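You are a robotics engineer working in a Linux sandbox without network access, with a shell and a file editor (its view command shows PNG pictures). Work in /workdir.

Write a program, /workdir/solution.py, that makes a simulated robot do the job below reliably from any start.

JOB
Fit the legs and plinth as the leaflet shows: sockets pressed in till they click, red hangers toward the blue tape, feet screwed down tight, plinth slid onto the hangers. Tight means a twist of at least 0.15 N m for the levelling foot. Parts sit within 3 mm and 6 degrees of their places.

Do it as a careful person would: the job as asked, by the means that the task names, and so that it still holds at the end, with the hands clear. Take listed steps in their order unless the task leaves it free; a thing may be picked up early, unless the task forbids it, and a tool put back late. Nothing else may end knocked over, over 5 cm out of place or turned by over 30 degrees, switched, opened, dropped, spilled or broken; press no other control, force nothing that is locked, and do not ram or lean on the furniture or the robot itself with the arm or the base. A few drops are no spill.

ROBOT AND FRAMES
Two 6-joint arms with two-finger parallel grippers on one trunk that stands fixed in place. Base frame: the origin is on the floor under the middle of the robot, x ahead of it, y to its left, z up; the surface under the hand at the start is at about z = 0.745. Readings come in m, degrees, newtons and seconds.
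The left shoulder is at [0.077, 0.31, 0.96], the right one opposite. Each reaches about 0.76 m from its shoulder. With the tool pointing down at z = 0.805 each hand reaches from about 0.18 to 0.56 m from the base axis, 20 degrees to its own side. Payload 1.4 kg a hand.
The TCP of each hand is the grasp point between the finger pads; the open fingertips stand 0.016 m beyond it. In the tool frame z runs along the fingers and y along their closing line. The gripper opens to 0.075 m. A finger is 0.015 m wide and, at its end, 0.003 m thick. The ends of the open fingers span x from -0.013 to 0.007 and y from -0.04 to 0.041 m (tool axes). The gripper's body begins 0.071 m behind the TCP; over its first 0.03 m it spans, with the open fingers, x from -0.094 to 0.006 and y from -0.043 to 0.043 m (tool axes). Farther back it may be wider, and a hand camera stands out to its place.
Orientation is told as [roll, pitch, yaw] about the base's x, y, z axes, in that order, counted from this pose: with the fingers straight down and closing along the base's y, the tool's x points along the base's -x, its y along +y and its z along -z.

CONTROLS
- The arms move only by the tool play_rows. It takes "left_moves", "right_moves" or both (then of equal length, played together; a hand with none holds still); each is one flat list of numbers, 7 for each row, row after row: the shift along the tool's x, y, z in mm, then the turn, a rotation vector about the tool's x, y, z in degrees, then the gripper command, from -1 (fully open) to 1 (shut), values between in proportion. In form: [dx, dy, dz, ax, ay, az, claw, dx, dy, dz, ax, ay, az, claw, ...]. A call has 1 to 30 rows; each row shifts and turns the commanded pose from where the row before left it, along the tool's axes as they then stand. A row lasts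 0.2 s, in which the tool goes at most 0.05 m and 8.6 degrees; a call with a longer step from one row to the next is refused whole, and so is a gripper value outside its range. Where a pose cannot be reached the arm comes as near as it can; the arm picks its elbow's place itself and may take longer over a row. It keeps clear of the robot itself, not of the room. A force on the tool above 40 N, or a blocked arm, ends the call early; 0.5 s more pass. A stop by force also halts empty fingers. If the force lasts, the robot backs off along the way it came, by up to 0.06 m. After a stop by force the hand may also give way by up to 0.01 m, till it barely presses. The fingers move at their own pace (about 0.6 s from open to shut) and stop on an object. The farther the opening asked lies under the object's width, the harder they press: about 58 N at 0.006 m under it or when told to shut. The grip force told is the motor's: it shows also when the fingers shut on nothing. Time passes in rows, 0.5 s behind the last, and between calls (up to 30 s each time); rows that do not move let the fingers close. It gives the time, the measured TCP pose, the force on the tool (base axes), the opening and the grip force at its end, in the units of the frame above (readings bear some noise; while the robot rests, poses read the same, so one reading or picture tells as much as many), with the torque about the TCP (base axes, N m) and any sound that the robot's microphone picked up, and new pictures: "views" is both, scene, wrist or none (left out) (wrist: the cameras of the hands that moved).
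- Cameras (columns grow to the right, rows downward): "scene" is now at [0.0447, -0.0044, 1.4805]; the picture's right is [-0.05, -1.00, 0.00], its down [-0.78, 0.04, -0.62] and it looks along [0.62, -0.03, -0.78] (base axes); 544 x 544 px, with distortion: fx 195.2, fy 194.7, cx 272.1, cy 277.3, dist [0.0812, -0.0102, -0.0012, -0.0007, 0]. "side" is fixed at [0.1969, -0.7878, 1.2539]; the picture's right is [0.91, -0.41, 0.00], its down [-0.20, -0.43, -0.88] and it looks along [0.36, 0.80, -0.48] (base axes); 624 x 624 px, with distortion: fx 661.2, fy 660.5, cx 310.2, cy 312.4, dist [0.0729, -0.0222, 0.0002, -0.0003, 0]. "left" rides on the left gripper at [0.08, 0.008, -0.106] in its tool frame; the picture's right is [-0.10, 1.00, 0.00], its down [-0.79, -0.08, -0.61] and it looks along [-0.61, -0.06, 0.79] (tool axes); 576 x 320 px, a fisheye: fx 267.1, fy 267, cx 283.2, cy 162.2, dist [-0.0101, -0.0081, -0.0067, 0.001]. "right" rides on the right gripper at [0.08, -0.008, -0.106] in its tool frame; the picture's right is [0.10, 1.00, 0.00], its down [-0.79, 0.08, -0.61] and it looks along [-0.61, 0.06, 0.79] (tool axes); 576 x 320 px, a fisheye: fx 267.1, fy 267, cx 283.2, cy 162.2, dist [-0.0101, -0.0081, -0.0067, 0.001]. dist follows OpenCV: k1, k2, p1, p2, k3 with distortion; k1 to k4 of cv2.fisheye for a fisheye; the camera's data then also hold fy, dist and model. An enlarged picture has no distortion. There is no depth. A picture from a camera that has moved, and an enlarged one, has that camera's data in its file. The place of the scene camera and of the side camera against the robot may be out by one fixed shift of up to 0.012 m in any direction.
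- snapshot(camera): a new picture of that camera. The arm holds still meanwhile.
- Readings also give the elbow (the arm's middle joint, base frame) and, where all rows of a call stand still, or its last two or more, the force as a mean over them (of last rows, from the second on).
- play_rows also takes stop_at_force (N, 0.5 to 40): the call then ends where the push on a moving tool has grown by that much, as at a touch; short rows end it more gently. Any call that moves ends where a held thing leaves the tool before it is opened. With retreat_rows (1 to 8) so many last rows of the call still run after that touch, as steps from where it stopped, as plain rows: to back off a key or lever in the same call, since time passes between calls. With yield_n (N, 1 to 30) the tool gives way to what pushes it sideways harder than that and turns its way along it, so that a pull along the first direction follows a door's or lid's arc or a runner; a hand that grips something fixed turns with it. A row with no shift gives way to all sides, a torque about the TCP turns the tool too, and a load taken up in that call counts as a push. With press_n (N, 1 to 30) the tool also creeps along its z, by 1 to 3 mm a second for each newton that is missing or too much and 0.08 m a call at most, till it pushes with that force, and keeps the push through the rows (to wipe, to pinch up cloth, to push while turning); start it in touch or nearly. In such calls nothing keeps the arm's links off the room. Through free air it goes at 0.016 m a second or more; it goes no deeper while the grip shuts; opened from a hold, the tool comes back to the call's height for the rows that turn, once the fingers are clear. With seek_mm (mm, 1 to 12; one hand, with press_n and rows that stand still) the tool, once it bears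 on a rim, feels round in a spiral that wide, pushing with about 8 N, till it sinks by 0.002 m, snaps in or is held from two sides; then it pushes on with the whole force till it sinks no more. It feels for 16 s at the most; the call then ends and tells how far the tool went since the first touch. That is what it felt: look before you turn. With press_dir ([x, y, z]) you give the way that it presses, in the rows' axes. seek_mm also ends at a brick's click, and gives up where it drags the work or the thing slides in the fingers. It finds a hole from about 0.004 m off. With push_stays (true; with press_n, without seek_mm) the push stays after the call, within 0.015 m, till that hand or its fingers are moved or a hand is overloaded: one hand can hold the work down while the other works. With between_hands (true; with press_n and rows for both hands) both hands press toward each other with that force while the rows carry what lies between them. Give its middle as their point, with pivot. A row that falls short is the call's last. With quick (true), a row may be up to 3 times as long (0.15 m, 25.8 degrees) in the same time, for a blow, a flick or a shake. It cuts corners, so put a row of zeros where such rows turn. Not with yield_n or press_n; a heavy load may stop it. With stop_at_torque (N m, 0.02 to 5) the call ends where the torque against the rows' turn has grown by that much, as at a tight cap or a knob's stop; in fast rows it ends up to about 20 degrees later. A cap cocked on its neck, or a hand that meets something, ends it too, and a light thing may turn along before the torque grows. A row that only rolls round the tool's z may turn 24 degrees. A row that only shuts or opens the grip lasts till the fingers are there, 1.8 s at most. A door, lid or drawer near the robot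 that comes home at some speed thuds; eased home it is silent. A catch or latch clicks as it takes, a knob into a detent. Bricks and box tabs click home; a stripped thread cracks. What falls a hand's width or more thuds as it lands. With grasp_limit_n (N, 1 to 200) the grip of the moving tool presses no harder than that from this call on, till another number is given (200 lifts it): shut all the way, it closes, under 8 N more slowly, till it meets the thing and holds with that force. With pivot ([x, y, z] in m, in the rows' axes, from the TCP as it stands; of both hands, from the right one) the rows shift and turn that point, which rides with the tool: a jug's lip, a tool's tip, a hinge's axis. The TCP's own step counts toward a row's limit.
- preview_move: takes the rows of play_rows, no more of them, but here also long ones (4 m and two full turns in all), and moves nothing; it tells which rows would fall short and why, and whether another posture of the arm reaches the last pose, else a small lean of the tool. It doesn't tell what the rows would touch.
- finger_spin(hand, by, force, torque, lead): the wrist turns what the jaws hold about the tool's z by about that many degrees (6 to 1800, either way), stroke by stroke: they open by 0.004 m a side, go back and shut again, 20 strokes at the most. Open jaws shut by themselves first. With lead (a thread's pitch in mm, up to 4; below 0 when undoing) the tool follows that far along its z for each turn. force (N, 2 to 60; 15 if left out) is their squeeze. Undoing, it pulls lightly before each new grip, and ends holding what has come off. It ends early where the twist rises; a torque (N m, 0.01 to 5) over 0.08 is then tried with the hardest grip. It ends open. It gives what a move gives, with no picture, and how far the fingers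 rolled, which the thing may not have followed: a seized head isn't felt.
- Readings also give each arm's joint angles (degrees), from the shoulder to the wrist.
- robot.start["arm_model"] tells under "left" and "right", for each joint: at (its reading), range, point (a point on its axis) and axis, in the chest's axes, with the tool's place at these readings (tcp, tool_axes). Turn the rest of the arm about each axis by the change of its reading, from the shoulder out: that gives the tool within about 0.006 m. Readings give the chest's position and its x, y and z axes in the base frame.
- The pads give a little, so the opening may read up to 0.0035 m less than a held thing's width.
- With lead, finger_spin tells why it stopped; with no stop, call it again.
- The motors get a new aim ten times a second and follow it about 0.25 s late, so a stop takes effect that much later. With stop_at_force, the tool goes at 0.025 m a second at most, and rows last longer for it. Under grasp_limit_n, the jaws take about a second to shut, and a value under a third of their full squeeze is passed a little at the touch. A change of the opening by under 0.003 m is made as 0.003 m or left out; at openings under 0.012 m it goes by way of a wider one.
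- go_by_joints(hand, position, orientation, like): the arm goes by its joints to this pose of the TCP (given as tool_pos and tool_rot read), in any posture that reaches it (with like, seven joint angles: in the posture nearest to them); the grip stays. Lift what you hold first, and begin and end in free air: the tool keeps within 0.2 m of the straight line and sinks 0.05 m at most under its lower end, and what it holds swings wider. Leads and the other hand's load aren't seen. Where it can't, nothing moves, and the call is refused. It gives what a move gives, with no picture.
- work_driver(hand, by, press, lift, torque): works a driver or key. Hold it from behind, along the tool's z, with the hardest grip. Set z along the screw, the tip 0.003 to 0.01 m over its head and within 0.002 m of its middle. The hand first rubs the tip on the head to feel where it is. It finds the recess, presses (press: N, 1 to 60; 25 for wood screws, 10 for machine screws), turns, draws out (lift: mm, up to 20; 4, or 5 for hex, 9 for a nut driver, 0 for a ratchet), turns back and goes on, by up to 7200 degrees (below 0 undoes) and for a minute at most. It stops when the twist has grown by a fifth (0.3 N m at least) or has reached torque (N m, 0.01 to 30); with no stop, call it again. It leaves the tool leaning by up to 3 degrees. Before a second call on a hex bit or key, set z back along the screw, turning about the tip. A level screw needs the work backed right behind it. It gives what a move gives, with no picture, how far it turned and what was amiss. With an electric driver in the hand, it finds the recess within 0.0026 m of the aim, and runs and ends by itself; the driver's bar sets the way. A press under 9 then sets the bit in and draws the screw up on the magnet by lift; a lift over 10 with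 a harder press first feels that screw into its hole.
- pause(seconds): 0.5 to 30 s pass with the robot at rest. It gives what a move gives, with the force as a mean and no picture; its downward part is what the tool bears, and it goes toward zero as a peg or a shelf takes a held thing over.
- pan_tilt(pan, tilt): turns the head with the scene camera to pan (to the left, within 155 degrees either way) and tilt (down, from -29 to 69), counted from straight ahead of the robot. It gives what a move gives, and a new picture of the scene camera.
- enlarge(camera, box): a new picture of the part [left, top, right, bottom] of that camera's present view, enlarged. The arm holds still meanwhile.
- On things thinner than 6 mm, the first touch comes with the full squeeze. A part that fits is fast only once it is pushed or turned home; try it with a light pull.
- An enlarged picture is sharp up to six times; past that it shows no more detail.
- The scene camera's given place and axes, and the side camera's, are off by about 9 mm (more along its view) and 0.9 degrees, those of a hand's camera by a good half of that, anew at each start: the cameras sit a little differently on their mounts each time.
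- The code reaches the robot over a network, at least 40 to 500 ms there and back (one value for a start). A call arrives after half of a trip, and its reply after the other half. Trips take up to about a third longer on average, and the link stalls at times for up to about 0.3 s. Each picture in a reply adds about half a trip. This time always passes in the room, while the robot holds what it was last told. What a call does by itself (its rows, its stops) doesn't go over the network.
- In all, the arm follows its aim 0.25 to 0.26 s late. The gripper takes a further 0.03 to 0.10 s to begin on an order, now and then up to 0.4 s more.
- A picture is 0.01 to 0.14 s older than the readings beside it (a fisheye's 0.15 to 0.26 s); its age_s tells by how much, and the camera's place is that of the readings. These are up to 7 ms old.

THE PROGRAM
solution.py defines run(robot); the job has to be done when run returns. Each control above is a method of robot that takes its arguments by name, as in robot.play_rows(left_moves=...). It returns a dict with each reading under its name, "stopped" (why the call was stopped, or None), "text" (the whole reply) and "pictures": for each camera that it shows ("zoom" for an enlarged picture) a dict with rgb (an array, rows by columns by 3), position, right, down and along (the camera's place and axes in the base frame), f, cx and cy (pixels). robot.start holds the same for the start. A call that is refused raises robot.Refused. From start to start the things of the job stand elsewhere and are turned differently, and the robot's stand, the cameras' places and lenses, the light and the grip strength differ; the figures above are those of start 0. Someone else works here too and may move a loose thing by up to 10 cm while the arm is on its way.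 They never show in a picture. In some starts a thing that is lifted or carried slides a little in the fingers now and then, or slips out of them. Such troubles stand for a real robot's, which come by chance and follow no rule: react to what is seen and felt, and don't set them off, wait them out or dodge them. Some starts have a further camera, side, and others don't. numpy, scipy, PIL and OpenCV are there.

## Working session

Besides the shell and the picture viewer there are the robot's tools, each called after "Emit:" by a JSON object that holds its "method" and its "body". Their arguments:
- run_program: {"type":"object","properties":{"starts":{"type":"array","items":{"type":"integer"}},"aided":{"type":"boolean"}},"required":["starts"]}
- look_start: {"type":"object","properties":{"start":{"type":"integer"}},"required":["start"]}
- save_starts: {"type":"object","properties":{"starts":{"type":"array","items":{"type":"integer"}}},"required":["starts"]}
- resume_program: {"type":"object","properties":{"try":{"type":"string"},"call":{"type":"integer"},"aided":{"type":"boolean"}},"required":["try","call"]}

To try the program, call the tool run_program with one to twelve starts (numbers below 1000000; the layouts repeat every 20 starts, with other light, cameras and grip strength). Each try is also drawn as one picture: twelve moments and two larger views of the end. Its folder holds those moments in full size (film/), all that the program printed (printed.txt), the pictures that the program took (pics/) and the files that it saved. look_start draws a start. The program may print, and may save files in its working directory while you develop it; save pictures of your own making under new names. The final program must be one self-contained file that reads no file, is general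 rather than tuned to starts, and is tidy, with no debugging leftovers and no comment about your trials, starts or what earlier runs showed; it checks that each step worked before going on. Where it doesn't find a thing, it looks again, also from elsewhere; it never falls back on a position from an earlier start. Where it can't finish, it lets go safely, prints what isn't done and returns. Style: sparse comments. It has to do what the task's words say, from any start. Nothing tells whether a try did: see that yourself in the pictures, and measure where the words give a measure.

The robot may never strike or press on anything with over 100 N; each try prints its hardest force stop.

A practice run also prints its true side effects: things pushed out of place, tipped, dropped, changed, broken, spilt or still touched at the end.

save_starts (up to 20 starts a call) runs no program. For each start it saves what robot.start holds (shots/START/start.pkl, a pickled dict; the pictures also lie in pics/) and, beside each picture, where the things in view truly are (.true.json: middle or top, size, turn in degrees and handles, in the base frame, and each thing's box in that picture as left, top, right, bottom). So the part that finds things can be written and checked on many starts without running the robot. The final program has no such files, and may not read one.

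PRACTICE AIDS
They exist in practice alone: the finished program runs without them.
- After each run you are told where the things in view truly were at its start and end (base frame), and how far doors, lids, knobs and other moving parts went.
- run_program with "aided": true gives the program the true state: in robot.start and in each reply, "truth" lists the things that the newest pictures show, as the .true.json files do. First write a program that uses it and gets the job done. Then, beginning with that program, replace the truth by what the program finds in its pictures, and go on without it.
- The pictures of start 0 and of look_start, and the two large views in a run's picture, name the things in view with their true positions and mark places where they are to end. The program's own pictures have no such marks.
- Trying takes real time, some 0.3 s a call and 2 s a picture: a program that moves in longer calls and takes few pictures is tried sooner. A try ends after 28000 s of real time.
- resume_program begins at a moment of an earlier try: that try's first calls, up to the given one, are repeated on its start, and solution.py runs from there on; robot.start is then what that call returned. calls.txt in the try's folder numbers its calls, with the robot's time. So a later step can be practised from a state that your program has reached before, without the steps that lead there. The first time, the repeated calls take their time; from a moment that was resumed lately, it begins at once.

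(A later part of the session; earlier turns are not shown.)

```bash
cd /workdir && cat src/d_arm.py && cat final.sh
```

```text
# ---------------------------------------------------------------- the arms

SIDE = {"left": 1, "right": -1}
DOWN = np.diag([-1.0, 1, -1, 1])
UPPER_ARM, FOREARM, WRIST_LINK, WRIST_TO_TCP = 0.264, (0.245, 0.06), 0.074, (0.044, 0, 0.1663)
JOINT_LOW, JOINT_HIGH = np.array([-140, -88, 24, -88, -88, -118]), np.array([140, 118, 170, 88, 88, 118])
STIFFNESS = np.array([80, 80, 80, 9.5, 9.5, 9.5])
# Joint offsets and sag (degrees), base shift (mm), tool shift (mm) and tool turn (degrees).
ERROR_SPREAD = np.array([2, 0.7, 0.7, 2.5, 2.5, 3] + [0.01, 0.2, 0.3, 0.7, 0.7, 0.7] + [12, 12, 3] + [1] * 3 + [0.4] * 3)


def pointing(p, yaw=0.0, lean=0.0, cant=0.0):
    """A tool pose that points down, leaning its tip forward by `lean` and leftward by `cant`."""
    return pose(rot("z", yaw) @ rot("y", -lean) @ rot("x", cant) @ DOWN, p)


def links(hand, q):
    """The frames of the six joints, and the tool's."""
    steps = (shift(0.06, 0.3 * SIDE[hand], 0.96) @ rot("z", q[0]), shift(0.02) @ rot("y", q[1]),
             shift(z=UPPER_ARM) @ rot("y", q[2] - 90), shift(FOREARM[0], 0, FOREARM[1]) @ rot("y", q[3] - 90),
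             shift(z=-WRIST_LINK) @ rot("x", q[4]), DOWN @ rot("z", q[5]), shift(*WRIST_TO_TCP))
    return list(itertools.accumulate(steps, np.matmul))


def joints(hand, T):
    """Joint angles for one tool pose or a stack of them; beyond reach the elbow is straight."""
    x, y, z, p = (T[..., :3, i] for i in range(4))
    w = p - T[..., :3, :3] @ WRIST_TO_TCP - [0.06, 0.3 * SIDE[hand], 0.96]
    azimuth = np.arctan2(w[..., 1], w[..., 0])
    c, s = np.cos(azimuth), np.sin(azimuth)
    across = [v[..., 1] * c - v[..., 0] * s for v in (x, y, z)]
    lean = np.arctan2(z[..., 0] * c + z[..., 1] * s, -z[..., 2])
    out = np.hypot(w[..., 0], w[..., 1]) - 0.02 - WRIST_LINK * np.sin(lean)
    up = w[..., 2] + WRIST_LINK * np.cos(lean)
    a, b, d = UPPER_ARM, math.hypot(*FOREARM), np.hypot(out, up)
    shoulder = np.arctan2(out, up) - np.arccos(np.clip((a * a + d * d - b * b) / (2 * a * d), -1, 1))
    elbow = math.atan2(FOREARM[1], FOREARM[0]) + np.arccos(np.clip((d * d - a * a - b * b) / (2 * a * b), -1, 1))
    return np.degrees(np.stack([azimuth, shoulder, elbow, math.pi - lean - shoulder - elbow,
                                np.arcsin(np.clip(across[2], -1, 1)), np.arctan2(across[0], across[1])], -1))


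def joint_axes(frames):
    return np.array([F[:3, i] for F, i in zip(frames, (2, 1, 1, 1, 0, 2))]), np.array([F[:3, 3] for F in frames[:6]])


def torques(frames, force, at, twist=(0, 0, 0)):
    """What each joint has to give for a force through a point of the tool, and a twist."""
    axes, points = joint_axes(frames)
    return (axes * (np.cross(apply(frames[6], at) - points, force) + twist)).sum(1)


def slack(q):
    """Degrees to the nearest joint limit."""
    return np.minimum(q - JOINT_LOW, JOINT_HIGH - q).min(-1)


def line(A, B, step=30 * MM, degrees=7):
    x = offset(A, B)
    n = max(1, math.ceil(max(size(x[:3]) / step, math.degrees(size(x[3:])) / degrees)))
    return [nudged(A, x * (i + 1) / n) for i in range(n)]


def swing(hand, A, B, degrees=7.5):
    """Poses that lead from A to B by the joints, so that none is out of reach."""
    a, b = joints(hand, A), joints(hand, B)
    return [links(hand, a + (b - a) * t)[6] for t in np.linspace(0, 1, 2 + int(np.abs(b - a).max() / degrees))[1:-1]] + [B]


def opening(width):
    return float(np.clip(1 - width / 0.0375, -1, 1))


class Arm:
    """One arm. Poses are true ones in the room unless they are called read or ordered."""

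    def __init__(self, robot, hand):
        self.robot, self.hand, self.claw = robot, hand, -1.0
        self.heard, self.adrift = "", False
        self.errors, self.sightings = np.zeros(len(ERROR_SPREAD)), []
        self.note(robot.start)
        self.ordered, self.lens = self.read, robot.start["pictures"][hand]
        self.mount = inv(self.read) @ camera_pose(self.lens)

    def note(self, reply):
        R = Rotation.from_euler("xyz", reply[self.hand + "_tool_rot"], degrees=True).as_matrix()
        self.read = pose(R, reply[self.hand + "_tool_pos"]) @ DOWN
        self.width, self.torque, self.reply = reply[self.hand + "_width"], reply[self.hand + "_ft_torque"][2], reply
        self.heard += reply.get("heard") or ""
        self.force = np.array(reply.get(self.hand + "_mean force", reply[self.hand + "_ft_force"]))  #DBG

    def true(self, read, errors=None):
        e = self.errors if errors is None else errors
        q = joints(self.hand, read)
        frames = links(self.hand, q)
        lever = torques(frames, UP, (-0.04, 0, -0.11))
        bent = links(self.hand, q + e[:6] + e[6:12] * lever * 10)[6]
        return moved(nudged(read, offset(frames[6], bent)), e[12:15] * MM) @ pose(turn(np.radians(e[18:])), e[15:18] * MM)

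    def aim(self, T):
        """The reading at which the tool truly is at T."""
        read = T
        for _ in range(3):
            read = nudged(read, offset(self.true(read), T))
        return read

    @property
    def pose(self):
        return self.true(self.read)

    def learn(self, seen, known):
        """Refines the errors from a thing whose pose is known and has just been seen."""
        self.sightings.append((self.read, known @ inv(seen) @ self.pose))
        scatter = np.r_[[1.2 * MM] * 3, np.radians([0.3] * 3)]

        def misses(x):
            return np.concatenate([x] + [offset(self.true(read, x * ERROR_SPREAD), T) / scatter
                                         for read, T in self.sightings])

        best = least_squares(misses, self.errors / ERROR_SPREAD, loss="soft_l1", f_scale=2, max_nfev=12)
        self.errors = best.x * ERROR_SPREAD

    def look(self, points):
        return enlarged(self.robot, self.hand, self.lens, self.pose @ self.mount, points, 190)

    def blocker(self):
        return hand_solids(self.width), self.pose, 1 * MM

    def play(self, orders, **options):
        """Runs through ordered poses, one a row. Returns why it stopped, if it did."""
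        orders, stop = [T for A, B in zip([self.ordered] + orders, orders) for T in line(A, B, 48 * MM, 8.4)], None
        for i in range(0, len(orders), 30):
            rows = []
            for T in orders[i:i + 30]:
                step, self.ordered = inv(self.ordered) @ T, T
                rows += [*step[:3, 3] / MM, *np.degrees(turn_of(step)), self.claw]
            reply = self.robot.play_rows(**{self.hand + "_moves": [float(v) for v in rows]}, **options)
            self.note(reply)
            stop = reply["stopped"] or ("out of reach" if "out of reach" in reply["text"] else None)
            if stop:
                break
        if stop or self.adrift:
            self.anchor(self.read)
        return stop

    def anchor(self, order):
        """Orders a pose outright. Rows are only steps, and after a stop it is not known what the robot holds to."""
        self.ordered = order
        euler = Rotation.from_matrix((order @ DOWN)[:3, :3]).as_euler("xyz", degrees=True)
        try:
            self.note(self.robot.go_by_joints(hand=self.hand, position=order[:3, 3].tolist(), orientation=euler.tolist(),
                                              like=self.reply[self.hand + "_joint angles"]))
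            self.adrift = bool(self.reply["stopped"])
        except self.robot.Refused:
            log("      ! rest refused", traceback.format_exc()[-150:])  #DBG
            self.adrift = True

    def pushing(self, order, force, at=(0, 0, 0), twist=(0, 0, 0)):
        """The order under which the soft joints, held at `order`, give just this force and twist."""
        q = joints(self.hand, order)
        return links(self.hand, q + np.degrees(torques(links(self.hand, q), force, at, twist) / STIFFNESS))[6]

    def settle(self, T, tolerance=1.0 * MM, tries=3):
        """Works off what the soft joints leave between the reading and T."""
        goal = self.aim(T)
        for _ in range(tries):
            miss = offset(self.read, goal)
            if size(miss[:3]) < tolerance and size(miss[3:]) < 12 * tolerance:
                break
            self.play(line(self.ordered, nudged(self.ordered, miss)))

    def grip(self, width, **options):
        self.claw = opening(width)
        self.play([self.ordered] * 3, **options)
#!/bin/sh
# src/*.py without the #DBG lines -> solution.py
cat src/*.py | grep -v '#DBG$' > solution.py
python3 -m py_compile solution.py
```

```bash
cd /workdir && ls -d */045* runs/045* tries/045* 2>/dev/null; f=$(find . -path '*045*' -name printed.txt | grep 461); echo $f; grep -n -E "wound|twist|harder|stroke|TROUBLE|MOVE|DRAG|dragged|!" $f | sed -n '1,400p' | awk 'NR>60' | cut -c1-170 | head -150
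```

```text
runs/045_start461
runs/045_start461
runs/045_start484
runs/045_start484
runs/045_start507
runs/045_start507
runs/045_start574
runs/045_start574
runs/045_start595
runs/045_start595
./runs/045_start461/printed.txt
```

```bash
cd /workdir && cat src/g_plan.py
```

```text
# ---------------------------------------------------------------- choosing grips and ways

PAD = shift(1.5 * MM, 0, 10 * MM)
PLAY = 13 * MM
FAR_LEANS = np.arange(41, 52, 1.0)
# Where the pads meet each part (mm), the yaw of their closing line, the width there (mm), a cost
# and, if not all will do, the tilts.
CONTACTS = {
    SOCKET: [((0, 0, 13.5), 0, 34.5, 0), ((0, 0, 2), 0, 50, 8)],
    POST: [((0, 0, 48), 0, 26, 0), ((0, 0, 64), 0, 26, 1), ((0, 0, 32), 0, 26, 1), ((0, 0, 15), 0, 26, 2),
           ((4, 0, 70), 0, 26, 7, *(90 - FAR_LEANS)), ((-4, 0, 8), 0, 26, 7, *(-90 - FAR_LEANS)),
           ((7, 0, 73), 0, 26, 14, *(90 - FAR_LEANS)), ((-7, 0, 5), 0, 26, 14, *(-90 - FAR_LEANS))],
    HANGER: [((0, 0, 12), 90, 34.9, 0), ((0, 0, 12), -90, 34.9, 0), ((0, 7.7, 12), 0, 50.2, 2), ((0, 7.7, 12), 180, 50.2, 2)],
    FOOT: [((0, 0, 22), 0, 42.4, 0)],
    PLINTH: [((x, 8, 72), yaw, 16, abs(x) / 25) for x in (0, 25, -25, 50, -50) for yaw in (0, 180)]
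    + [((x, -1.2 - 6 * math.sin(a) - 5.5 * abs(math.cos(a)), 42), 90 * side, 35.5, 16, -side * math.degrees(a))
       for x in (85, -85) for side in (1, -1) for a in np.radians([37.5, 41, 45, 49, 52.5, 60, 75, 90, 105, 120])],
}
MARGINS = {TRAY: 0, BOARD: 0, TRUNK: 0, LEAFLET: 8 * MM}
REGRIP, GRAZING = 7.0, 100.0
SCOOP_TILT, SCOOP_WIDTH = 35, 42 * MM


class Bulk:
    """Things as boxes, to tell how much room they leave."""

    def __init__(self, things, margin=None):
        self.boxes = []
        for thing in things:
            grow = MARGINS.get(thing.kind, 1.5 * MM if thing.place else 3 * MM) if margin is None else margin
            for centre, half, radius in thing.kind.boxes:
                T = thing.T @ pose(None, centre)
                self.boxes.append((T, half, radius, grow, np.abs(T[:3, :3]) @ (half + [radius, radius, 0]) + grow))

    def gap(self, P, radii=0.0, reach=10 * MM, over=None):
        """The least gap, up to `reach`, that each set of balls leaves. With `over`, all lower than that is left out."""
        flat, radii = P.reshape(-1, 3), np.broadcast_to(radii, P.shape[:-1]).ravel()
        gaps = np.full(len(flat), float(reach)) if over is not None else np.minimum(flat[:, 2] - TABLE_Z - radii, reach)
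        for T, half, radius, grow, extent in self.boxes:
            if over is not None and T[2, 3] + extent[2] < over:
                continue
            near = np.nonzero(np.abs(flat[:, 1] - T[1, 3]) < extent[1] + reach + radii)[0]
            near = near[(np.abs(flat[near] - T[:3, 3]) < extent + reach + radii[near, None]).all(1)]
            x, y, z = (np.abs((flat[near] - T[:3, 3]) @ T[:3, :3]) - half).T
            side = np.hypot(np.maximum(x, 0), np.maximum(y, 0)) + np.minimum(np.maximum(x, y), 0) - radius
            apart = np.hypot(np.maximum(side, 0), np.maximum(z, 0)) + np.minimum(np.maximum(side, z), 0)
            gaps[near] = np.minimum(gaps[near], apart - grow - radii[near])
        return gaps.reshape(P.shape[:-1]).min(-1)

    def room(self, tools, balls, reach=10 * MM):
        """The gap that the hand leaves at each tool pose."""
        tools = np.asarray(tools)
        return self.gap(balls[..., :3] @ np.swapaxes(tools[..., :3, :3], -1, -2) + tools[..., None, :3, 3], balls[..., 3], reach)


def freedom(arm, tools, away=0.0):
    """Roughly the degrees that the arm has left to its nearest limit."""
    tools = np.array(tools)
    tools[..., :3, 3] += away - arm.errors[12:15] * MM
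    q = joints(arm.hand, tools) - arm.errors[:6]
    return np.minimum(slack(q), (q[..., 2] - 28) / 1.6)


def strain(arm, tools, away=0.0):
    """The cost of the arm's posture at each tool pose, and a step away from it."""
    free = np.minimum(freedom(arm, tools), freedom(arm, tools, away))
    lean = np.degrees(np.arccos(np.clip(-np.asarray(tools)[..., 2, 2], -1, 1)))
    cost = (lean / 22)**2 + (np.maximum(0, 20 - free) / 7)**2 + 6 * np.maximum(0, 3 - free)
    return np.where((free > 1) & (lean < 72), cost, np.inf)


def crowding(gap):
    return np.where(gap > -2.5 * MM, (np.maximum(0, 8 * MM - gap) / (4 * MM))**2 + GRAZING * (gap < 0.8 * MM), np.inf)


def lifted(arm, T, z=None):
    """T at the height z, drawn in and leaned as far as the elbow and the wrist demand."""
    T = T if z is None else raised(T, z - T[2, 3])
    for _ in range(15):
        q = joints(arm.hand, T) - arm.errors[:6]
        inward = unit([0.06 - T[0, 3], 0.3 * SIDE[arm.hand] - T[1, 3], 0])
        T = nudged(T, np.r_[inward * 6 * MM * (q[2] < 36), np.cross(UP, inward) * 0.03 * (q[3] > 84)])
    return T


def tipped(degrees):
    """The plinth that lies on its clips, raised by its upper edge: it rocks on the clips, then on its lower edge."""
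    return about(rot("x", -min(degrees, 20.4)), (0, -8.3, 22.3)) @ rot("x", -max(0, degrees - 20.4))


def scooping(T, G):
    """Tool poses that bring a fingertip under the edge of the plinth at T and lift it to where the fingers shut at G,
    and those that then stand it up."""
    tilt, edge = max(0, 90 - angle(T[:3, 2], UP)), np.array([0, 0, 0.088])
    flat, shut = T @ inv(tipped(tilt)), tipped(SCOOP_TILT) @ G
    pad = apply(tipped(SCOOP_TILT), edge + [0, (0.016 - SCOOP_WIDTH) / 2, 0])
    lifting = [moved(shut, apply(tipped(degrees), edge) - pad) for degrees in np.arange(tilt, max(25, tilt + 1), 4)]
    raising = [tipped(degrees) @ G for degrees in np.linspace(SCOOP_TILT, 90, 20)]
    return flat @ np.array([moved(lifting[0], [0, 0, 0.018])] + lifting + [shut]), flat @ np.array(raising)


class Grips:
    """Tool poses in a part's axes, each with the turns that make no difference to the part."""

    def __init__(self, kind, arms, rows=None):
        if rows is None:
            own = Bulk([Thing(kind, shift(z=1))], 0)
            rows = [(shift(*np.array(point) * MM) @ rot("z", yaw) @ rot("y", tilt) @ DOWN @ inv(PAD), width * MM, cost)
                    for point, yaw, width, cost, *some in CONTACTS[kind] for tilt in some or np.arange(-180, 180, 7.5)]
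            rows = [r for r in rows if own.room(raised(r[0], 1), hand_balls("left", r[1], r[1] + PLAY)) > 1 * MM]
        self.kind, self.arms = kind, arms
        self.tools = kind.same @ np.array([r[0] for r in rows])[:, None]
        self.widths, self.costs = np.array([r[1:] for r in rows]).T
        self.dislike = np.zeros((len(arms),) + self.tools.shape[:2])
        self.balls = {arm: np.array([hand_balls(arm.hand, w, w + PLAY) for w in self.widths]) for arm in arms}

    def strains(self, arm, T, fitting):
        tools = T @ self.tools
        cost = strain(arm, tools, T[:3, :3] @ WAITING[self.kind][:3, 3] if fitting else UP * 0.03) + self.costs[:, None]
        if fitting:
            sight = np.degrees(np.arccos(np.clip(0.61 * tools[..., 2, 0] - 0.79 * tools[..., 2, 2], -1, 1)))
            cost = 2 * cost + (np.maximum(0, sight - 55) / 8)**2
        if fitting and self.kind is SOCKET:
            wrist = tools[..., :2, 3] + tools[..., :2, :3] @ [-0.044, 0, -0.22]
            cost += (np.linalg.norm(wrist - T[:2, 3], axis=-1) / 0.05)**2
        if fitting and self.kind is FOOT:
            cost += (8 / np.maximum(np.isfinite(cost).sum(1, keepdims=True), 0.5))**2
        return np.where(cost < 40, cost, np.inf)

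    def rate(self, T, bulk, fitting=False):
        """The cost of holding the part at T, by arm, grip and turn."""
        costs = np.array([self.strains(arm, T, fitting) for arm in self.arms]) + self.dislike
        for arm, cost in zip(self.arms, costs):
            grip, spin = np.nonzero(np.isfinite(cost))
            if len(grip):
                cost[grip, spin] += crowding(bulk.room(T @ self.tools[grip, spin], self.balls[arm][grip]))
        return costs


class Move:
    """Take the thing, its pose being counted as `start`, with the tool at G in its axes, and bring it to `goal`."""

    def __init__(self, cost, arm=None, thing=None, start=None, G=None, width=None, goal=None, last=True):
        self.cost, self.arm, self.thing, self.start = cost, arm, thing, start
        self.G, self.width, self.goal, self.last = G, width, goal, last


def cheapest(moves):
    return min(moves, key=lambda m: m.cost, default=Move(np.inf))


class Planner:
    def __init__(self, scene, arms):
        self.scene, self.arms = scene, arms
        self.grips = {kind: Grips(kind, arms) for kind in PARTS}
        self.dice = np.random.default_rng(0)

    def bulk(self, *without):
        trunk = Thing(TRUNK, shift(*np.mean([arm.errors[12:15] for arm in self.arms], 0) * MM))
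        return Bulk([thing for thing in self.scene.things if thing not in without] + [trunk])

    def vary(self, amount):
        """Shuffles the costs of the grips, so that what has just failed is not planned again."""
        for grips in self.grips.values():
            arms, tools, spins = grips.dislike.shape
            grips.dislike = amount * sum(self.dice.random((arms, *shape)) for shape in ((1, 1), (tools, 1), (1, spins)))

    def spots(self, kind, turns, bulk, keep_clear=None, far_too=False):
        """Level, roomy poses to put a part down at, with a cost. With keep_clear, away from the floor and from that."""
        scene, found = self.scene, []
        grid = [(x, y, 0) for x in np.arange(-0.125, 0.13, 0.03) for y in np.arange(-0.48, 0.481, 0.03)]
        grid = apply(scene.tray.T, [p for p in grid if abs(p[0] - MAT[0]) > 0.15 or abs(p[1] - MAT[1]) > 0.165])
        if keep_clear is None:
            grid = np.r_[grid, apply(scene.board.T, [(x * MM, y * MM, 0) for x in (-20, 0, 20) for y in (-85, -50, -12, 30, 70)])]
        grid[:, 2] = scene.ground(grid)
        tall = bulk.gap(grid[:, None] + UP * 0.025, 0, 0.1, over=0.78)
        x, y, _ = apply(inv(scene.tray.T), grid).T
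        brink = 12 * (kind is FOOT) * ((x < -0.1) | (np.abs(y) > 0.43))
        far = [np.hypot(grid[:, 0] - 0.06, grid[:, 1] - 0.3 * SIDE[arm.hand]) for arm in self.arms]
        left, right = (np.maximum(np.abs(d - 0.35) - 0.06, 0) / 0.04 for d in far)
        outer = [np.abs(d - 0.47) / 0.02 for d in far] if far_too else []
        for R in turns:
            R = moved(R, -apply(R, kind.shape.middle))
            R = raised(R, -apply(R, kind.shape.corners)[:, 2].min())
            P = apply(R, kind.shape.points[::5])
            under = np.concatenate([P[P[:, 2] < 6 * MM] * [1, 1, 0] + [x, y, 0] for x, y in square(16 * MM)])
            step = scene.ground((grid[:, None] + under).reshape(-1, 3)).reshape(len(grid), -1) - grid[:, 2:]
            # The ends of a long part may stand out over lower ground, but not bear on higher.
            fine = ((step == 0) | (step < 0) & (np.linalg.norm(under, axis=1) > 0.085)).all(1)
            for z in set(grid[fine, 2]):
                here = fine & (grid[:, 2] == z)
                fine[here] = bulk.gap(grid[here, None] + P, 0, 12 * MM, over=z + 3 * MM) > 9 * MM
            if keep_clear is not None and fine.any():
                fine[fine] = keep_clear.gap(grid[fine, None] + P, 0, 0.04, over=0) > 0.035
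            cost = np.where(fine, (0.1 - tall) / 0.025 + brink, np.inf)
            chosen = set()
            for ease in (left + right, 2 * left, 2 * right):
                first = np.argmin(cost + ease)
                chosen |= {first, np.argmin(cost + ease + 9 * (np.linalg.norm(grid - grid[first], axis=1) < 0.06))}
            chosen |= {np.argmin(cost + ease) for ease in outer}
            found += [(moved(R, grid[i]), cost[i] / 2) for i in sorted(chosen) if fine[i]]
        return found

    def route(self, thing, goals, bulk, fitting, turns=()):
        """The first move of the cheapest way to one of the goals, perhaps by way of putting the thing down."""
        grips = self.grips[thing.kind]
        start = grips.rate(thing.T, bulk)
        if not goals or not np.isfinite(start).any():
            return Move(np.inf)
        stops = goals + self.spots(thing.kind, turns, bulk, far_too=len(turns) > 12) if turns else goals
        rates = [grips.rate(T, bulk, fitting and i < len(goals)) for i, (T, _) in enumerate(stops)]
        holding, extra = np.array([r.min(-1) for r in rates]), np.array([cost for _, cost in stops])
        ending = np.arange(len(stops)) < len(goals)
        onward = np.where(ending, extra, np.inf)
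        for _ in range(3):
            in_hand = (holding + onward[:, None, None]).min(0)
            onward = np.where(ending, extra, (holding + in_hand).min((1, 2)) + extra + REGRIP * (1 + (thing.kind is FOOT)))
        total = start.min(-1) + holding + onward[:, None, None]
        stop, arm, grip = np.unravel_index(total.argmin(), total.shape)
        taken, put = start[arm, grip].argmin(), rates[stop][arm, grip].argmin()
        G = grips.tools[grip, put]
        return Move(total.min(), self.arms[arm], thing, thing.T @ grips.tools[grip, taken] @ inv(G), G, grips.widths[grip],
                    stops[stop][0], ending[stop])

    def intruders(self, kind, T, margin):
        """The loose things that lie where a thing of this kind is to be."""
        bulk = Bulk([Thing(kind, T)], margin)
        return [thing for thing in self.scene.loose if bulk.gap(apply(thing.T, thing.kind.shape.points), over=0) < 0]

    def out_of_the_way(self, thing, *boards):
        kind, bulk = thing.kind, self.bulk(thing)
        keep_clear = Bulk([Thing(BOARD, T) for T in (self.scene.board.T, *boards)] + [thing], 10 * MM)
        for rests in (kind.rests[:1], kind.steady):
            goals = self.spots(kind, [T for rest in rests for T in kind.lying(rest, 30)], bulk, keep_clear)
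            move = self.route(thing, goals, bulk, False)
            if move.cost < GRAZING:
                break
        move.last = False
        return move

    def towards(self, place, begun=None):
        """The next move that brings a part to the place, or clears the way for one."""
        kind, seat = place.kind, self.scene.board.T @ place.T
        things = [thing for thing in self.scene.loose if thing.kind is kind]
        for thing in self.intruders(kind, seat, 6 * MM):
            if thing.kind is not kind or len(things) > 1:
                return self.out_of_the_way(thing)
        best = cheapest(self.route(thing, [(seat, 0)], self.bulk(thing), True) for thing in things)
        things.sort(key=lambda t: self.grips[kind].rate(t.T, self.bulk(t)).min() + 3 * (t.T[2, 2] < 0.9) - 9 * (t is begun))
        for rests, enough in ((kind.rests[:1], REGRIP + 5), (kind.steady, np.inf)):
            turns = [T for rest in rests for T in kind.lying(rest, 15 if len(kind.same) > 2 and len(rests) == 1 else 30)]
            for thing in things:
                if best.cost < enough:
                    return best
                move = self.route(thing, [(seat, 0)], self.bulk(thing), True, turns)
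                best = cheapest([best, move])
                if move.cost < GRAZING:
                    return best
        return best if best.cost < GRAZING or not things else cheapest([best, self.make_room(things, seat)])

    def make_room(self, things, seat):
        """Moves a neighbour that keeps the hand from the parts or from their place."""
        wanted = []
        for T, thing in [(seat, None)] + [(thing.T, thing) for thing in things]:
            def rate(*without):
                return self.grips[things[0].kind].rate(T, self.bulk(thing, *without), thing is None).min()

            now, alone = min(rate(), 50), rate(*self.scene.loose)
            for other in self.scene.loose:
                apart = size(other.middle - T[:3, 3])
                if other is not thing and apart < 0.22 and alone < now - 3:
                    wanted.append((min(rate(other), 50) - now + 10 * apart, other))
        for _, other in sorted(wanted, key=lambda w: w[0]):
            move = self.out_of_the_way(other)
            if move.cost < GRAZING:
                return move
        return Move(np.inf)

    def hold_for(self, thing, *poses, fitting=False):
        """The best grip on a fitted thing, good also with the floor at each of the given poses."""
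        grips = self.grips[thing.kind]
        cost = grips.rate(thing.T, self.bulk(thing), fitting)
        for T in poses:
            cost += [grips.strains(arm, T @ thing.place.at, False) for arm in self.arms]
        arm, grip, spin = np.unravel_index(cost.argmin(), cost.shape)
        return Move(cost.min(), self.arms[arm], thing, thing.T, grips.tools[grip, spin], grips.widths[grip])

    def scoop(self, plinth):
        """The best grip by which to raise the plinth off its clips."""
        bulk, T, moves = self.bulk(plinth), plinth.T, []
        for arm, x, yaw, tilt in itertools.product(self.arms, np.arange(-3, 4) * 20 * MM, (0, 180), (0, -10, 10, -20, 20)):
            before = apply(T, list(itertools.product((x - 0.02, x + 0.02), [0], (0.088, 0.08, 0.1, 0.11, 0.12))))
            if self.scene.ground(before).max() < before[0, 2] - 5 * MM:
                G = shift(x, 8 * MM, 85 * MM) @ rot("z", yaw) @ rot("y", tilt) @ DOWN @ inv(PAD)
                tools = shift(z=9 * MM) @ np.concatenate(scooping(T, G))
                cost = strain(arm, tools, UP * 0.02) + crowding(bulk.room(tools, hand_balls(arm.hand, 0.016, SCOOP_WIDTH)))
                moves.append(Move(cost.max() + abs(x) / 0.02 + abs(tilt) / 3 + self.dice.random(), arm, plinth, T, G, 0.016))
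        return cheapest(moves)

    def better_board(self):
        """Poses of the floor at which the rest of the work is much easier than now, the best first."""
        scene, now = self.scene, self.scene.board.T
        todo = [p for p in scene.places if not p.done and p.kind in (SOCKET, FOOT, PLINTH)]
        legs, plinth = Bulk([Thing(p.kind, now @ p.T) for p in scene.places[:-1]], 1.5 * MM), self.grips[PLINTH]
        seated = now @ scene.places[-1].T @ plinth.tools
        extra = {PLINTH: np.array([crowding(legs.room(seated, plinth.balls[arm][:, None])) for arm in self.arms])}
        for thing in (thing for thing in scene.loose if thing.kind is PLINTH):
            extra[PLINTH] += np.minimum(plinth.rate(thing.T, Bulk([scene.tray])), 1.5 * REGRIP)

        def effort(B):
            strains = [np.array([self.grips[p.kind].strains(arm, B @ p.T, True) for arm in self.arms]) for p in todo]
            return sum(min(60, (cost + extra.get(p.kind, 0)).min()) * max(1, p.tries) for p, cost in zip(todo, strains))

        present, found = effort(now), []
        fixed, rim = Bulk([scene.tray, scene.leaflet]), BOARD.shape.points[:170] - UP * 0.012
        for dx, dy, yaw in itertools.product(np.arange(-0.1, 0.03, 0.02), np.arange(-0.04, 0.05, 0.02), range(-20, 21, 10)):
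            B = moved(now, [dx, dy, 0]) @ rot("z", yaw)
            price = 8 + math.hypot(dx, dy) / 0.03 + abs(yaw) / 8
            on_mat = np.abs(apply(inv(scene.tray.T), B[:3, 3])[:2] - MAT).max() < 0.085
            if on_mat and price + len(todo) < present and fixed.gap(apply(B, rim), over=TRAY_Z + 3 * MM) > 6 * MM:
                found.append((effort(B) + price, B))
        log("  board effort", present, min([cost for cost, _ in found], default=0))  #DBG
        return [B for cost, B in sorted(found, key=lambda f: f[0])[:12] if cost < present]

    def way(self, arm, start, goal, balls, bulk):
        """Tool poses that lead to the goal clear of everything: up, across by the joints and down, or else a way round."""
        ends = np.array([start, goal])
        room, free = np.minimum(bulk.room(ends, balls), 7 * MM), min(freedom(arm, ends).min() - 2, 0)

        def lack(tools, slope=0.08, most=11 * MM):
            apart = np.linalg.norm(np.array(tools)[:, None, :3, 3] - ends[:, :3, 3], axis=-1)
            wanted = np.minimum((room - 3 * MM + slope * apart).min(1), most)
            return max((wanted - bulk.room(tools, balls, most)).max(), (free - freedom(arm, tools).min()) * 3 * MM, 0)

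        ways = []
        for z in np.arange(ends[:, 2, 3].min(), 1.06, 0.02):
            a, b = (lifted(arm, T, z) if z > T[2, 3] + 1e-6 else T for T in ends)
            across = swing(arm.hand, a, b, 6)
            tools = line(start, a, 25 * MM) + across + line(b, goal, 20 * MM)
            ways.append((lack(tools), round(lack([a] + across, 1, 26 * MM), 3), z, tools))
            if not any(ways[-1][:2]):
                break
        short, _, _, tools = min(ways)
        if short > 2 * MM:
            round_about = self.detour(arm, start, goal, lambda A, B: not lack(swing(arm.hand, A, B, 3)))
            log("  detour", short / MM, len(round_about))  #DBG
            if round_about:
                return [T for A, B in zip(round_about, round_about[1:]) for T in swing(arm.hand, A, B, 3)]
        if short > 9 * MM:
            raise Trouble("there is no clear way for the hand")
        return tools

    def detour(self, arm, start, goal, clear):
        """Poses from start to goal with clear swings between them: two random trees are grown till they meet."""
        trees = [[(joints(arm.hand, T), [T])] for T in (start, goal)]
        a, b = trees[0][0][0], trees[1][0][0]
        for i in range(1500):
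            own, other = trees[i % 2], trees[1 - i % 2]
            aim = a + (b - a) * self.dice.random() + self.dice.normal(0, 18, 6)
            q, path = min(own, key=lambda node: size(node[0] - aim))
            q = q + unit(aim - q) * self.dice.uniform(3, 20)
            path = path + [links(arm.hand, q)[6]]
            if clear(*path[-2:]):
                own.append((q, path))
                rest = min(other, key=lambda node: size(node[0] - q))[1]
                if clear(path[-1], rest[-1]):
                    path = rest + path[::-1] if i % 2 else path + rest[::-1]
                    for k in range(len(path) - 2, 0, -1):
                        if clear(path[k - 1], path[k + 1]):
                            del path[k]
                    return path
        return []

    def stroke(self, foot):
        """The arm, the grip and the span of yaw (degrees) that turn a foot the farthest clockwise in one go."""
        grips, bulk, best = self.grips[FOOT], self.bulk(foot), (0, None, None, 0)
        T = pose(None, foot.T[:3, 3])
        for arm, costs in zip(self.arms, grips.rate(T, bulk)):
            for tools, cost in zip(grips.tools, costs):
                for first in np.nonzero(np.isfinite(cost))[0]:
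                    run = cost[first - np.arange(11)]
                    worth = np.arange(11) / (4 + np.maximum.accumulate(run))
                    if worth.max() > best[0]:
                        best = worth.max(), arm, tools[first], 15 * worth.argmax()
        return best[1:]
```

```bash
cd /workdir && f=runs/045_start461/printed.txt; wc $f; head -c 600 $f; ls runs/045_start461 | head -20; tail -c 1500 $f
```

```text
0 0 0 runs/045_start461/printed.txt
calls.txt
dbg_001_scene.jpg
dbg_002_fingers.jpg
dbg_003_calibrate.jpg
dbg_004_calibrate.jpg
dbg_005_calibrate.jpg
dbg_006_calibrate.jpg
dbg_007_fingers.jpg
dbg_008_calibrate.jpg
dbg_009_calibrate.jpg
dbg_010_calibrate.jpg
dbg_011_calibrate.jpg
dbg_012_scene.jpg
dbg_013_locate_socket.jpg
dbg_014_in_hand.jpg
dbg_015_floor_1.00.jpg
dbg_016_in_hand.jpg
dbg_017_floor_1.00.jpg
dbg_018_in_hand.jpg
dbg_019_floor_0.99.jpg
```

```bash
cd /workdir && ls runs/045_start461 | grep -v dbg_ ; f=runs/045_start461/log.txt; grep -n -E "wound|twist|harder|stroke|TROUBLE|MOVE|DRAG|dragged|!" $f | awk '/stroke/{s=1} s' | cut -c1-170 | head -130
```

```text
calls.txt
film
film.png
log.txt
pics
printed.txt
rec.pkl
solution.py
states.pkl
341:[670 1107]   stroke: gap 14.02 [ 0.29 -0.64 14.02] yaw -109.12 [0.49 0.  ] False False
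342:[675 1118]   wound 104.5 105 False None [-0.01, -0.09, 0.04] 43.0
345:[679 1120]   stroke: gap 11.07 [-0.56 -0.16  8.98] yaw -109.54 [0.49 0.  ] False False
346:[684 1133]   wound 104.62 105 False None [-0.06, -0.06, 0.06] 42.0
349:[688 1135]   stroke: gap 9.65 [-0.55 -0.17  9.65] yaw -109.7 [0.49 0.  ] False False
350:[693 1148]   wound 105.04 105 False None [-0.03, -0.13, 0.06] 43.1
353:[697 1150]   stroke: gap 8.83 [0.21 0.01 8.89] yaw -109.74 [0.49 0.  ] False False
354:[702 1167]   wound 103.97 105 False None [0.0, -0.08, 0.11] 42.1
357:[706 1169]   stroke: gap 7.91 [0.32 0.04 7.86] yaw -109.62 [0.49 0.  ] False False
358:[712 1183]   wound 104.88 105 False None [-0.05, -0.14, 0.06] 42.9
361:[716 1185]   stroke: gap 6.98 [-0.93 -0.28  5.84] yaw -109.53 [0.49 0.  ] False False
362:[721 1198]   wound 105.21 105 False None [-0.04, -0.11, 0.06] 42.5
365:[725 1200]   stroke: gap 6.16 [-0.52 -0.15  6.21] yaw -109.49 [0.49 0.  ] False False
366:[730 1213]   wound 105.04 105 False None [0.02, -0.06, 0.05] 42.7
369:[734 1215]   stroke: gap 5.23 [-0.71 -0.21  3.37] yaw -109.46 [0.49 0.  ] False False
370:[739 1228]   wound 104.7 105 False None [-0.01, -0.05, 0.05] 42.7
373:[743 1230]   stroke: gap 4.36 [-0.04 -0.05  4.45] yaw -109.44 [0.49 0.  ] False False
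374:[748 1244]   wound 104.85 105 False None [-0.03, -0.06, 0.04] 42.6
377:[752 1246]   stroke: gap 3.58 [0.53 0.07 3.66] yaw -109.51 [0.49 0.  ] False False
378:[757 1260]   wound 104.81 105 False None [-0.04, -0.1, 0.11] 42.9
381:[761 1262]   stroke: gap 2.7 [0.16 0.02 2.56] yaw -109.36 [0.49 0.  ] False False
382:[766 1276]   wound 104.87 105 False None [-0.07, -0.1, 0.09] 42.3
385:[770 1278]   stroke: gap 1.69 [1.08 0.17 0.01] yaw -109.42 [0.49 0.  ] False False
386:[777 1298]   wound 104.74 105 True None [-0.06, -0.12, 0.09] 43.0
389:[781 1301]   stroke: gap 0.96 [ 0.1  -0.01  1.14] yaw -109.27 [0.49 0.  ] False False
390:[788 1321]   wound 105.02 105 True None [-0.02, -0.05, 0.07] 42.2
393:[792 1324]   stroke: gap 0.13 [-0.48 -0.14  0.13] yaw -109.34 [0.49 0.  ] False False
394:[799 1340]       ! play_rows None stopped in row 14 (left hand): the torque grew by the amount asked; the commanded pose is now the measured one
395:[800 1340]   wound 36.47 105 True stopped in row 14 (left hand): the torque grew by the amount asked; the commanded pose is now the measured one [0.0, 0.03, 0.03] 43.
396:[802 1344]     twist 2.48 [0.06, -0.09, 0.14] [-1.5  1.8  8.5] 43.1
397:[803 1345]     twist 1.63 [0.04, -0.03, 0.23] [ 2.1 -0.5 10. ] 43.1
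398:[804 1346]     twist 1.36 [-0.05, -0.16, 0.21] [0.8 1.8 9. ] 43.1
399:[805 1346]     twist 1.42 [-0.08, -0.06, 0.26] [ 0.8 -0.2 10. ] 43.1
400:[806 1347]     twist 1.24 [-0.07, 0.03, 0.28] [ 2.   0.1 11.5] 43.1
401:[807 1348]     twist 0.76 [-0.1, -0.01, 0.28] [ 1.6  0.  10.7] 43.1
402:[808 1349]     twist 0.96 [-0.08, -0.03, 0.3] [ 2.  -0.6  9.8] 43.1
403:[809 1350]     twist 0.66 [-0.13, -0.02, 0.25] [ 0.5  0.  10.5] 43.1
404:[810 1350]     twist 0.56 [-0.11, 0.02, 0.32] [0.7 0.3 9.3] 43.1
405:[811 1352]       ! play_rows None stopped in row 3 (left hand): the arm was blocked; the commanded pose is now the measured one
406:[812 1353]     harder 0.62 [-0.05, -0.1, -0.03] [-3.7  3.4 -1. ] 43.1
407:[813 1356]       ! play_rows None stopped in row 12 (left hand): the arm was blocked; the commanded pose is now the measured one
408:[814 1357]     harder 1.45 [-0.01, 0.01, -0.05] [ 2.7 -1.2 -0.4] 43.1
409:[815 1360]       ! play_rows None stopped in row 12 (left hand): the arm was blocked; the commanded pose is now the measured one
410:[816 1361]     harder 1.55 [0.01, 0.03, 0.02] [ 1.5 -1.  -0.3] 43.1
411:[817 1364]       ! play_rows None stopped in row 12 (left hand): the arm was blocked; the commanded pose is now the measured one
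412:[818 1365]     harder 1.25 [-0.01, 0.01, -0.01] [ 2.4 -0.5 -0.7] 43.1
415:[822 1367]   stroke: gap -0.31 [0.06 0.06 0.66] yaw -116.18 [ 0.51 -0.  ] False False
419:[828 1377]   stroke: gap 0.61 [-0.01 -0.15  0.61] yaw -115.4 [ 0.51 -0.  ] False False
420:[834 1386]       ! play_rows None stopped in row 3 (left hand): the torque grew by the amount asked; the commanded pose is now the measured one
421:[835 1387]   wound 2.68 90 True stopped in row 3 (left hand): the torque grew by the amount asked; the commanded pose is now the measured one [0.04, -0.01, -0.02] 42.
422:[837 1390]     twist 2.11 [0.03, -0.16, 0.14] [-1.5  2.3  7. ] 42.3
423:[838 1391]     twist 1.0 [-0.06, -0.13, 0.32] [-0.5  0.2  9.2] 42.3
424:[839 1392]     twist 0.66 [-0.06, -0.12, 0.31] [ 0.9  0.4 10.8] 42.3
425:[840 1393]     twist 0.59 [-0.06, -0.11, 0.35] [ 2.2 -1.5 10.5] 42.2
426:[841 1394]     harder 1.33 [-0.12, -0.19, 0.36] [ 2.1  0.1 12.7] 42.2
427:[842 1395]       ! play_rows None stopped in row 1 (left hand): the arm was blocked; the commanded pose is now the measured one
428:[843 1396]     harder -0.52 [-0.01, -0.06, -0.02] [ 0.5 -1.1 -1.2] 42.2
429:[844 1399]       ! play_rows None stopped in row 11 (left hand): the arm was blocked; the commanded pose is now the measured one
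430:[845 1400]     harder 1.49 [0.0, 0.0, 0.03] [ 2.1 -1.2  0.5] 42.2
431:[846 1404]       ! play_rows None stopped in row 12 (left hand): the arm was blocked; the commanded pose is now the measured one
432:[847 1404]     harder 1.47 [-0.02, 0.01, 0.0] [ 2.7 -1.6 -0.2] 42.2
435:[851 1406]   stroke: gap 0.44 [0.01 0.47 0.36] yaw -120.29 [ 0.52 -0.  ] False False
439:[857 1415]   stroke: gap -0.07 [-0.04  0.03 -0.07] yaw -120.69 [ 0.52 -0.  ] False False
440:[863 1423]       ! play_rows None stopped in row 3 (left hand): the torque grew by the amount asked; the commanded pose is now the measured one
441:[864 1424]   wound 2.11 75 True stopped in row 3 (left hand): the torque grew by the amount asked; the commanded pose is now the measured one [-0.02, -0.01, 0.1] 42.5
442:[866 1428]     twist 1.75 [0.14, -0.04, 0.26] [ 2.7 -1.   7.5] 42.5
443:[867 1428]     twist 0.65 [0.12, -0.12, 0.44] [-2.6  2.4  9.3] 42.5
444:[868 1429]     twist 0.19 [0.09, -0.09, 0.45] [-3.6  3.1 10.3] 42.5
445:[869 1431]       ! play_rows None stopped in row 3 (left hand): the arm was blocked; the commanded pose is now the measured one
446:[870 1432]     harder -1.53 [0.0, 0.04, 0.03] [ 1.5 -0.6 -1.1] 42.5
447:[871 1435]       ! play_rows None stopped in row 12 (left hand): the arm was blocked; the commanded pose is now the measured one
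448:[872 1436]     harder 0.99 [-0.02, -0.06, 0.04] [-6.5  4.6 -0.8] 42.5
449:[873 1439]       ! play_rows None stopped in row 12 (left hand): the arm was blocked; the commanded pose is now the measured one
450:[874 1440]     harder 1.42 [-0.05, -0.05, 0.05] [-3.3  2.5  0.2] 42.3
451:[875 1444]       ! play_rows None stopped in row 12 (left hand): the arm was blocked; the commanded pose is now the measured one
452:[876 1444]     harder 1.05 [0.02, 0.05, 0.02] [-0.7  0.8 -0.6] 42.3
455:[880 1446]   stroke: gap -0.24 [ 0.04 -0.51 -0.36] yaw -125.41 [ 0.54 -0.  ] False False
459:[886 1454]   stroke: gap 0.79 [-0.05 -0.19  0.79] yaw -126.13 [0.54 0.  ] False False
460:[892 1463]       ! play_rows None stopped in row 3 (left hand): the torque grew by the amount asked; the commanded pose is now the measured one
461:[893 1464]   wound 1.78 60 True stopped in row 3 (left hand): the torque grew by the amount asked; the commanded pose is now the measured one [-0.05, 0.0, 0.06] 42.1
462:[895 1467]     twist 1.89 [0.16, 0.04, 0.34] [ 4.2 -2.6  8.7] 42.1
463:[896 1468]     twist 0.81 [0.14, 0.02, 0.52] [ 0.9 -0.1  9.9] 42.1
464:[897 1469]     twist 0.18 [0.15, -0.02, 0.64] [-2.   0.8  8.9] 42.1
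465:[898 1471]       ! play_rows None stopped in row 4 (left hand): the arm was blocked; the commanded pose is now the measured one
466:[899 1472]     harder -1.6 [0.0, 0.03, 0.06] [ 5.4 -2.5 -0.4] 42.1
467:[900 1475]       ! play_rows None stopped in row 12 (left hand): the arm was blocked; the commanded pose is now the measured one
468:[901 1476]     harder 0.53 [0.01, -0.02, 0.12] [-2.4  1.5 -0.6] 42.1
469:[902 1479]       ! play_rows None stopped in row 12 (left hand): the arm was blocked; the commanded pose is now the measured one
470:[903 1480]     harder 0.35 [0.03, 0.0, 0.13] [-3.5  1.3  0.1] 42.1
471:[904 1484]       ! play_rows None stopped in row 12 (left hand): the arm was blocked; the commanded pose is now the measured one
472:[905 1484]     harder 0.15 [0.04, 0.03, 0.12] [-2.6  2.1  0.2] 42.1
475:[909 1486]   stroke: gap 0.52 [0.09 0.4  0.27] yaw -128.22 [0.54 0.  ] False False
476:[914 1494]       ! play_rows None stopped in row 3 (left hand): the torque grew by the amount asked; the commanded pose is now the measured one
477:[915 1495]   wound 1.28 60 True stopped in row 3 (left hand): the torque grew by the amount asked; the commanded pose is now the measured one [-0.02, 0.02, 0.08] 41.7
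478:[917 1498]     twist 1.65 [0.07, -0.11, 0.33] [-2.4  1.   8.4] 41.7
479:[918 1499]     twist 0.59 [0.1, 0.02, 0.45] [ 1.2  0.1 10. ] 41.7
480:[919 1501]       ! play_rows None stopped in row 4 (left hand): the arm was blocked; the commanded pose is now the measured one
481:[920 1502]     harder -1.57 [0.02, -0.01, 0.18] [-3.4  1.9 -1.4] 41.7
482:[921 1505]       ! play_rows None stopped in row 12 (left hand): the arm was blocked; the commanded pose is now the measured one
483:[922 1506]     harder 0.1 [-0.01, -0.02, 0.06] [-5.8  3.7  0.2] 41.7
484:[923 1509]       ! play_rows None stopped in row 12 (left hand): the arm was blocked; the commanded pose is now the measured one
485:[924 1510]     harder -0.05 [0.05, 0.08, 0.15] [-0.4 -0.1  0.9] 41.7
486:[925 1514]       ! play_rows None stopped in row 12 (left hand): the arm was blocked; the commanded pose is now the measured one
487:[926 1514]     harder 0.0 [0.02, -0.03, 0.14] [-3.6  1.5 -0.6] 41.7
490:[930 1516]   stroke: gap 0.46 [ 0.   -0.27  0.46] yaw -128.31 [0.54 0.  ] False False
491:[935 1524]       ! play_rows None stopped in row 3 (left hand): the torque grew by the amount asked; the commanded pose is now the measured one
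492:[936 1524]   wound 0.42 60 True stopped in row 3 (left hand): the torque grew by the amount asked; the commanded pose is now the measured one [0.01, 0.02, 0.09] 41.6
493:[938 1528]     twist 1.82 [0.04, -0.12, 0.39] [-3.9  2.9  8.8] 41.6
494:[939 1529]     twist 0.72 [0.03, -0.03, 0.5] [-1.5  1.2  8.2] 41.6
495:[940 1530]     twist 0.16 [-0.01, -0.06, 0.52] [-0.4  0.2  8.9] 41.6
496:[941 1532]       ! play_rows None stopped in row 3 (left hand): the arm was blocked; the commanded pose is now the measured one
497:[942 1532]     harder -1.93 [0.03, 0.02, 0.12] [-3.7  2.5 -0.7] 41.6
498:[943 1536]       ! play_rows None stopped in row 12 (left hand): the arm was blocked; the commanded pose is now the measured one
499:[944 1537]     harder -0.0 [0.02, -0.02, 0.1] [-7.3  4.1 -0.8] 41.6
500:[945 1540]       ! play_rows None stopped in row 12 (left hand): the arm was blocked; the commanded pose is now the measured one
501:[946 1541]     harder 0.08 [-0.03, -0.08, 0.1] [-7.7  4.5  0. ] 41.6
502:[947 1544]       ! play_rows None stopped in row 12 (left hand): the arm was blocked; the commanded pose is now the measured one
503:[948 1545]     harder -0.0 [0.04, 0.04, 0.1] [ 0.7  0.2 -0.8] 41.6
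506:[952 1547]   stroke: gap 0.53 [0.01 0.01 0.62] yaw -127.99 [0.54 0.  ] False False
507:[958 1555]       ! play_rows None stopped in row 3 (left hand): the torque grew by the amount asked; the commanded pose is now the measured one
508:[959 1556]   wound 1.04 60 True stopped in row 3 (left hand): the torque grew by the amount asked; the commanded pose is now the measured one [0.0, 0.01, 0.08] 41.8
509:[961 1560]     twist 1.77 [0.13, 0.05, 0.38] [ 4.6 -2.8  9.7] 41.8
510:[962 1560]     twist 0.64 [0.11, 0.07, 0.55] [-1.6  1.3  9.5] 41.8
511:[963 1561]     twist 0.03 [0.12, 0.03, 0.58] [ 0.3 -0.5  9.6] 41.8
512:[964 1563]       ! play_rows None stopped in row 3 (left hand): the arm was blocked; the commanded pose is now the measured one
513:[965 1564]     harder -1.59 [0.07, 0.11, 0.11] [ 1.2 -2.   0.5] 41.7
514:[966 1567]       ! play_rows None stopped in row 12 (left hand): the arm was blocked; the commanded pose is now the measured one
515:[967 1568]     harder -0.25 [0.05, 0.05, 0.14] [ 1.3  0.  -0.7] 41.7
516:[968 1571]       ! play_rows None stopped in row 12 (left hand): the arm was blocked; the commanded pose is now the measured one
517:[969 1572]     harder 0.27 [0.0, -0.05, 0.05] [-6.9  4.7 -0.7] 41.7
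```

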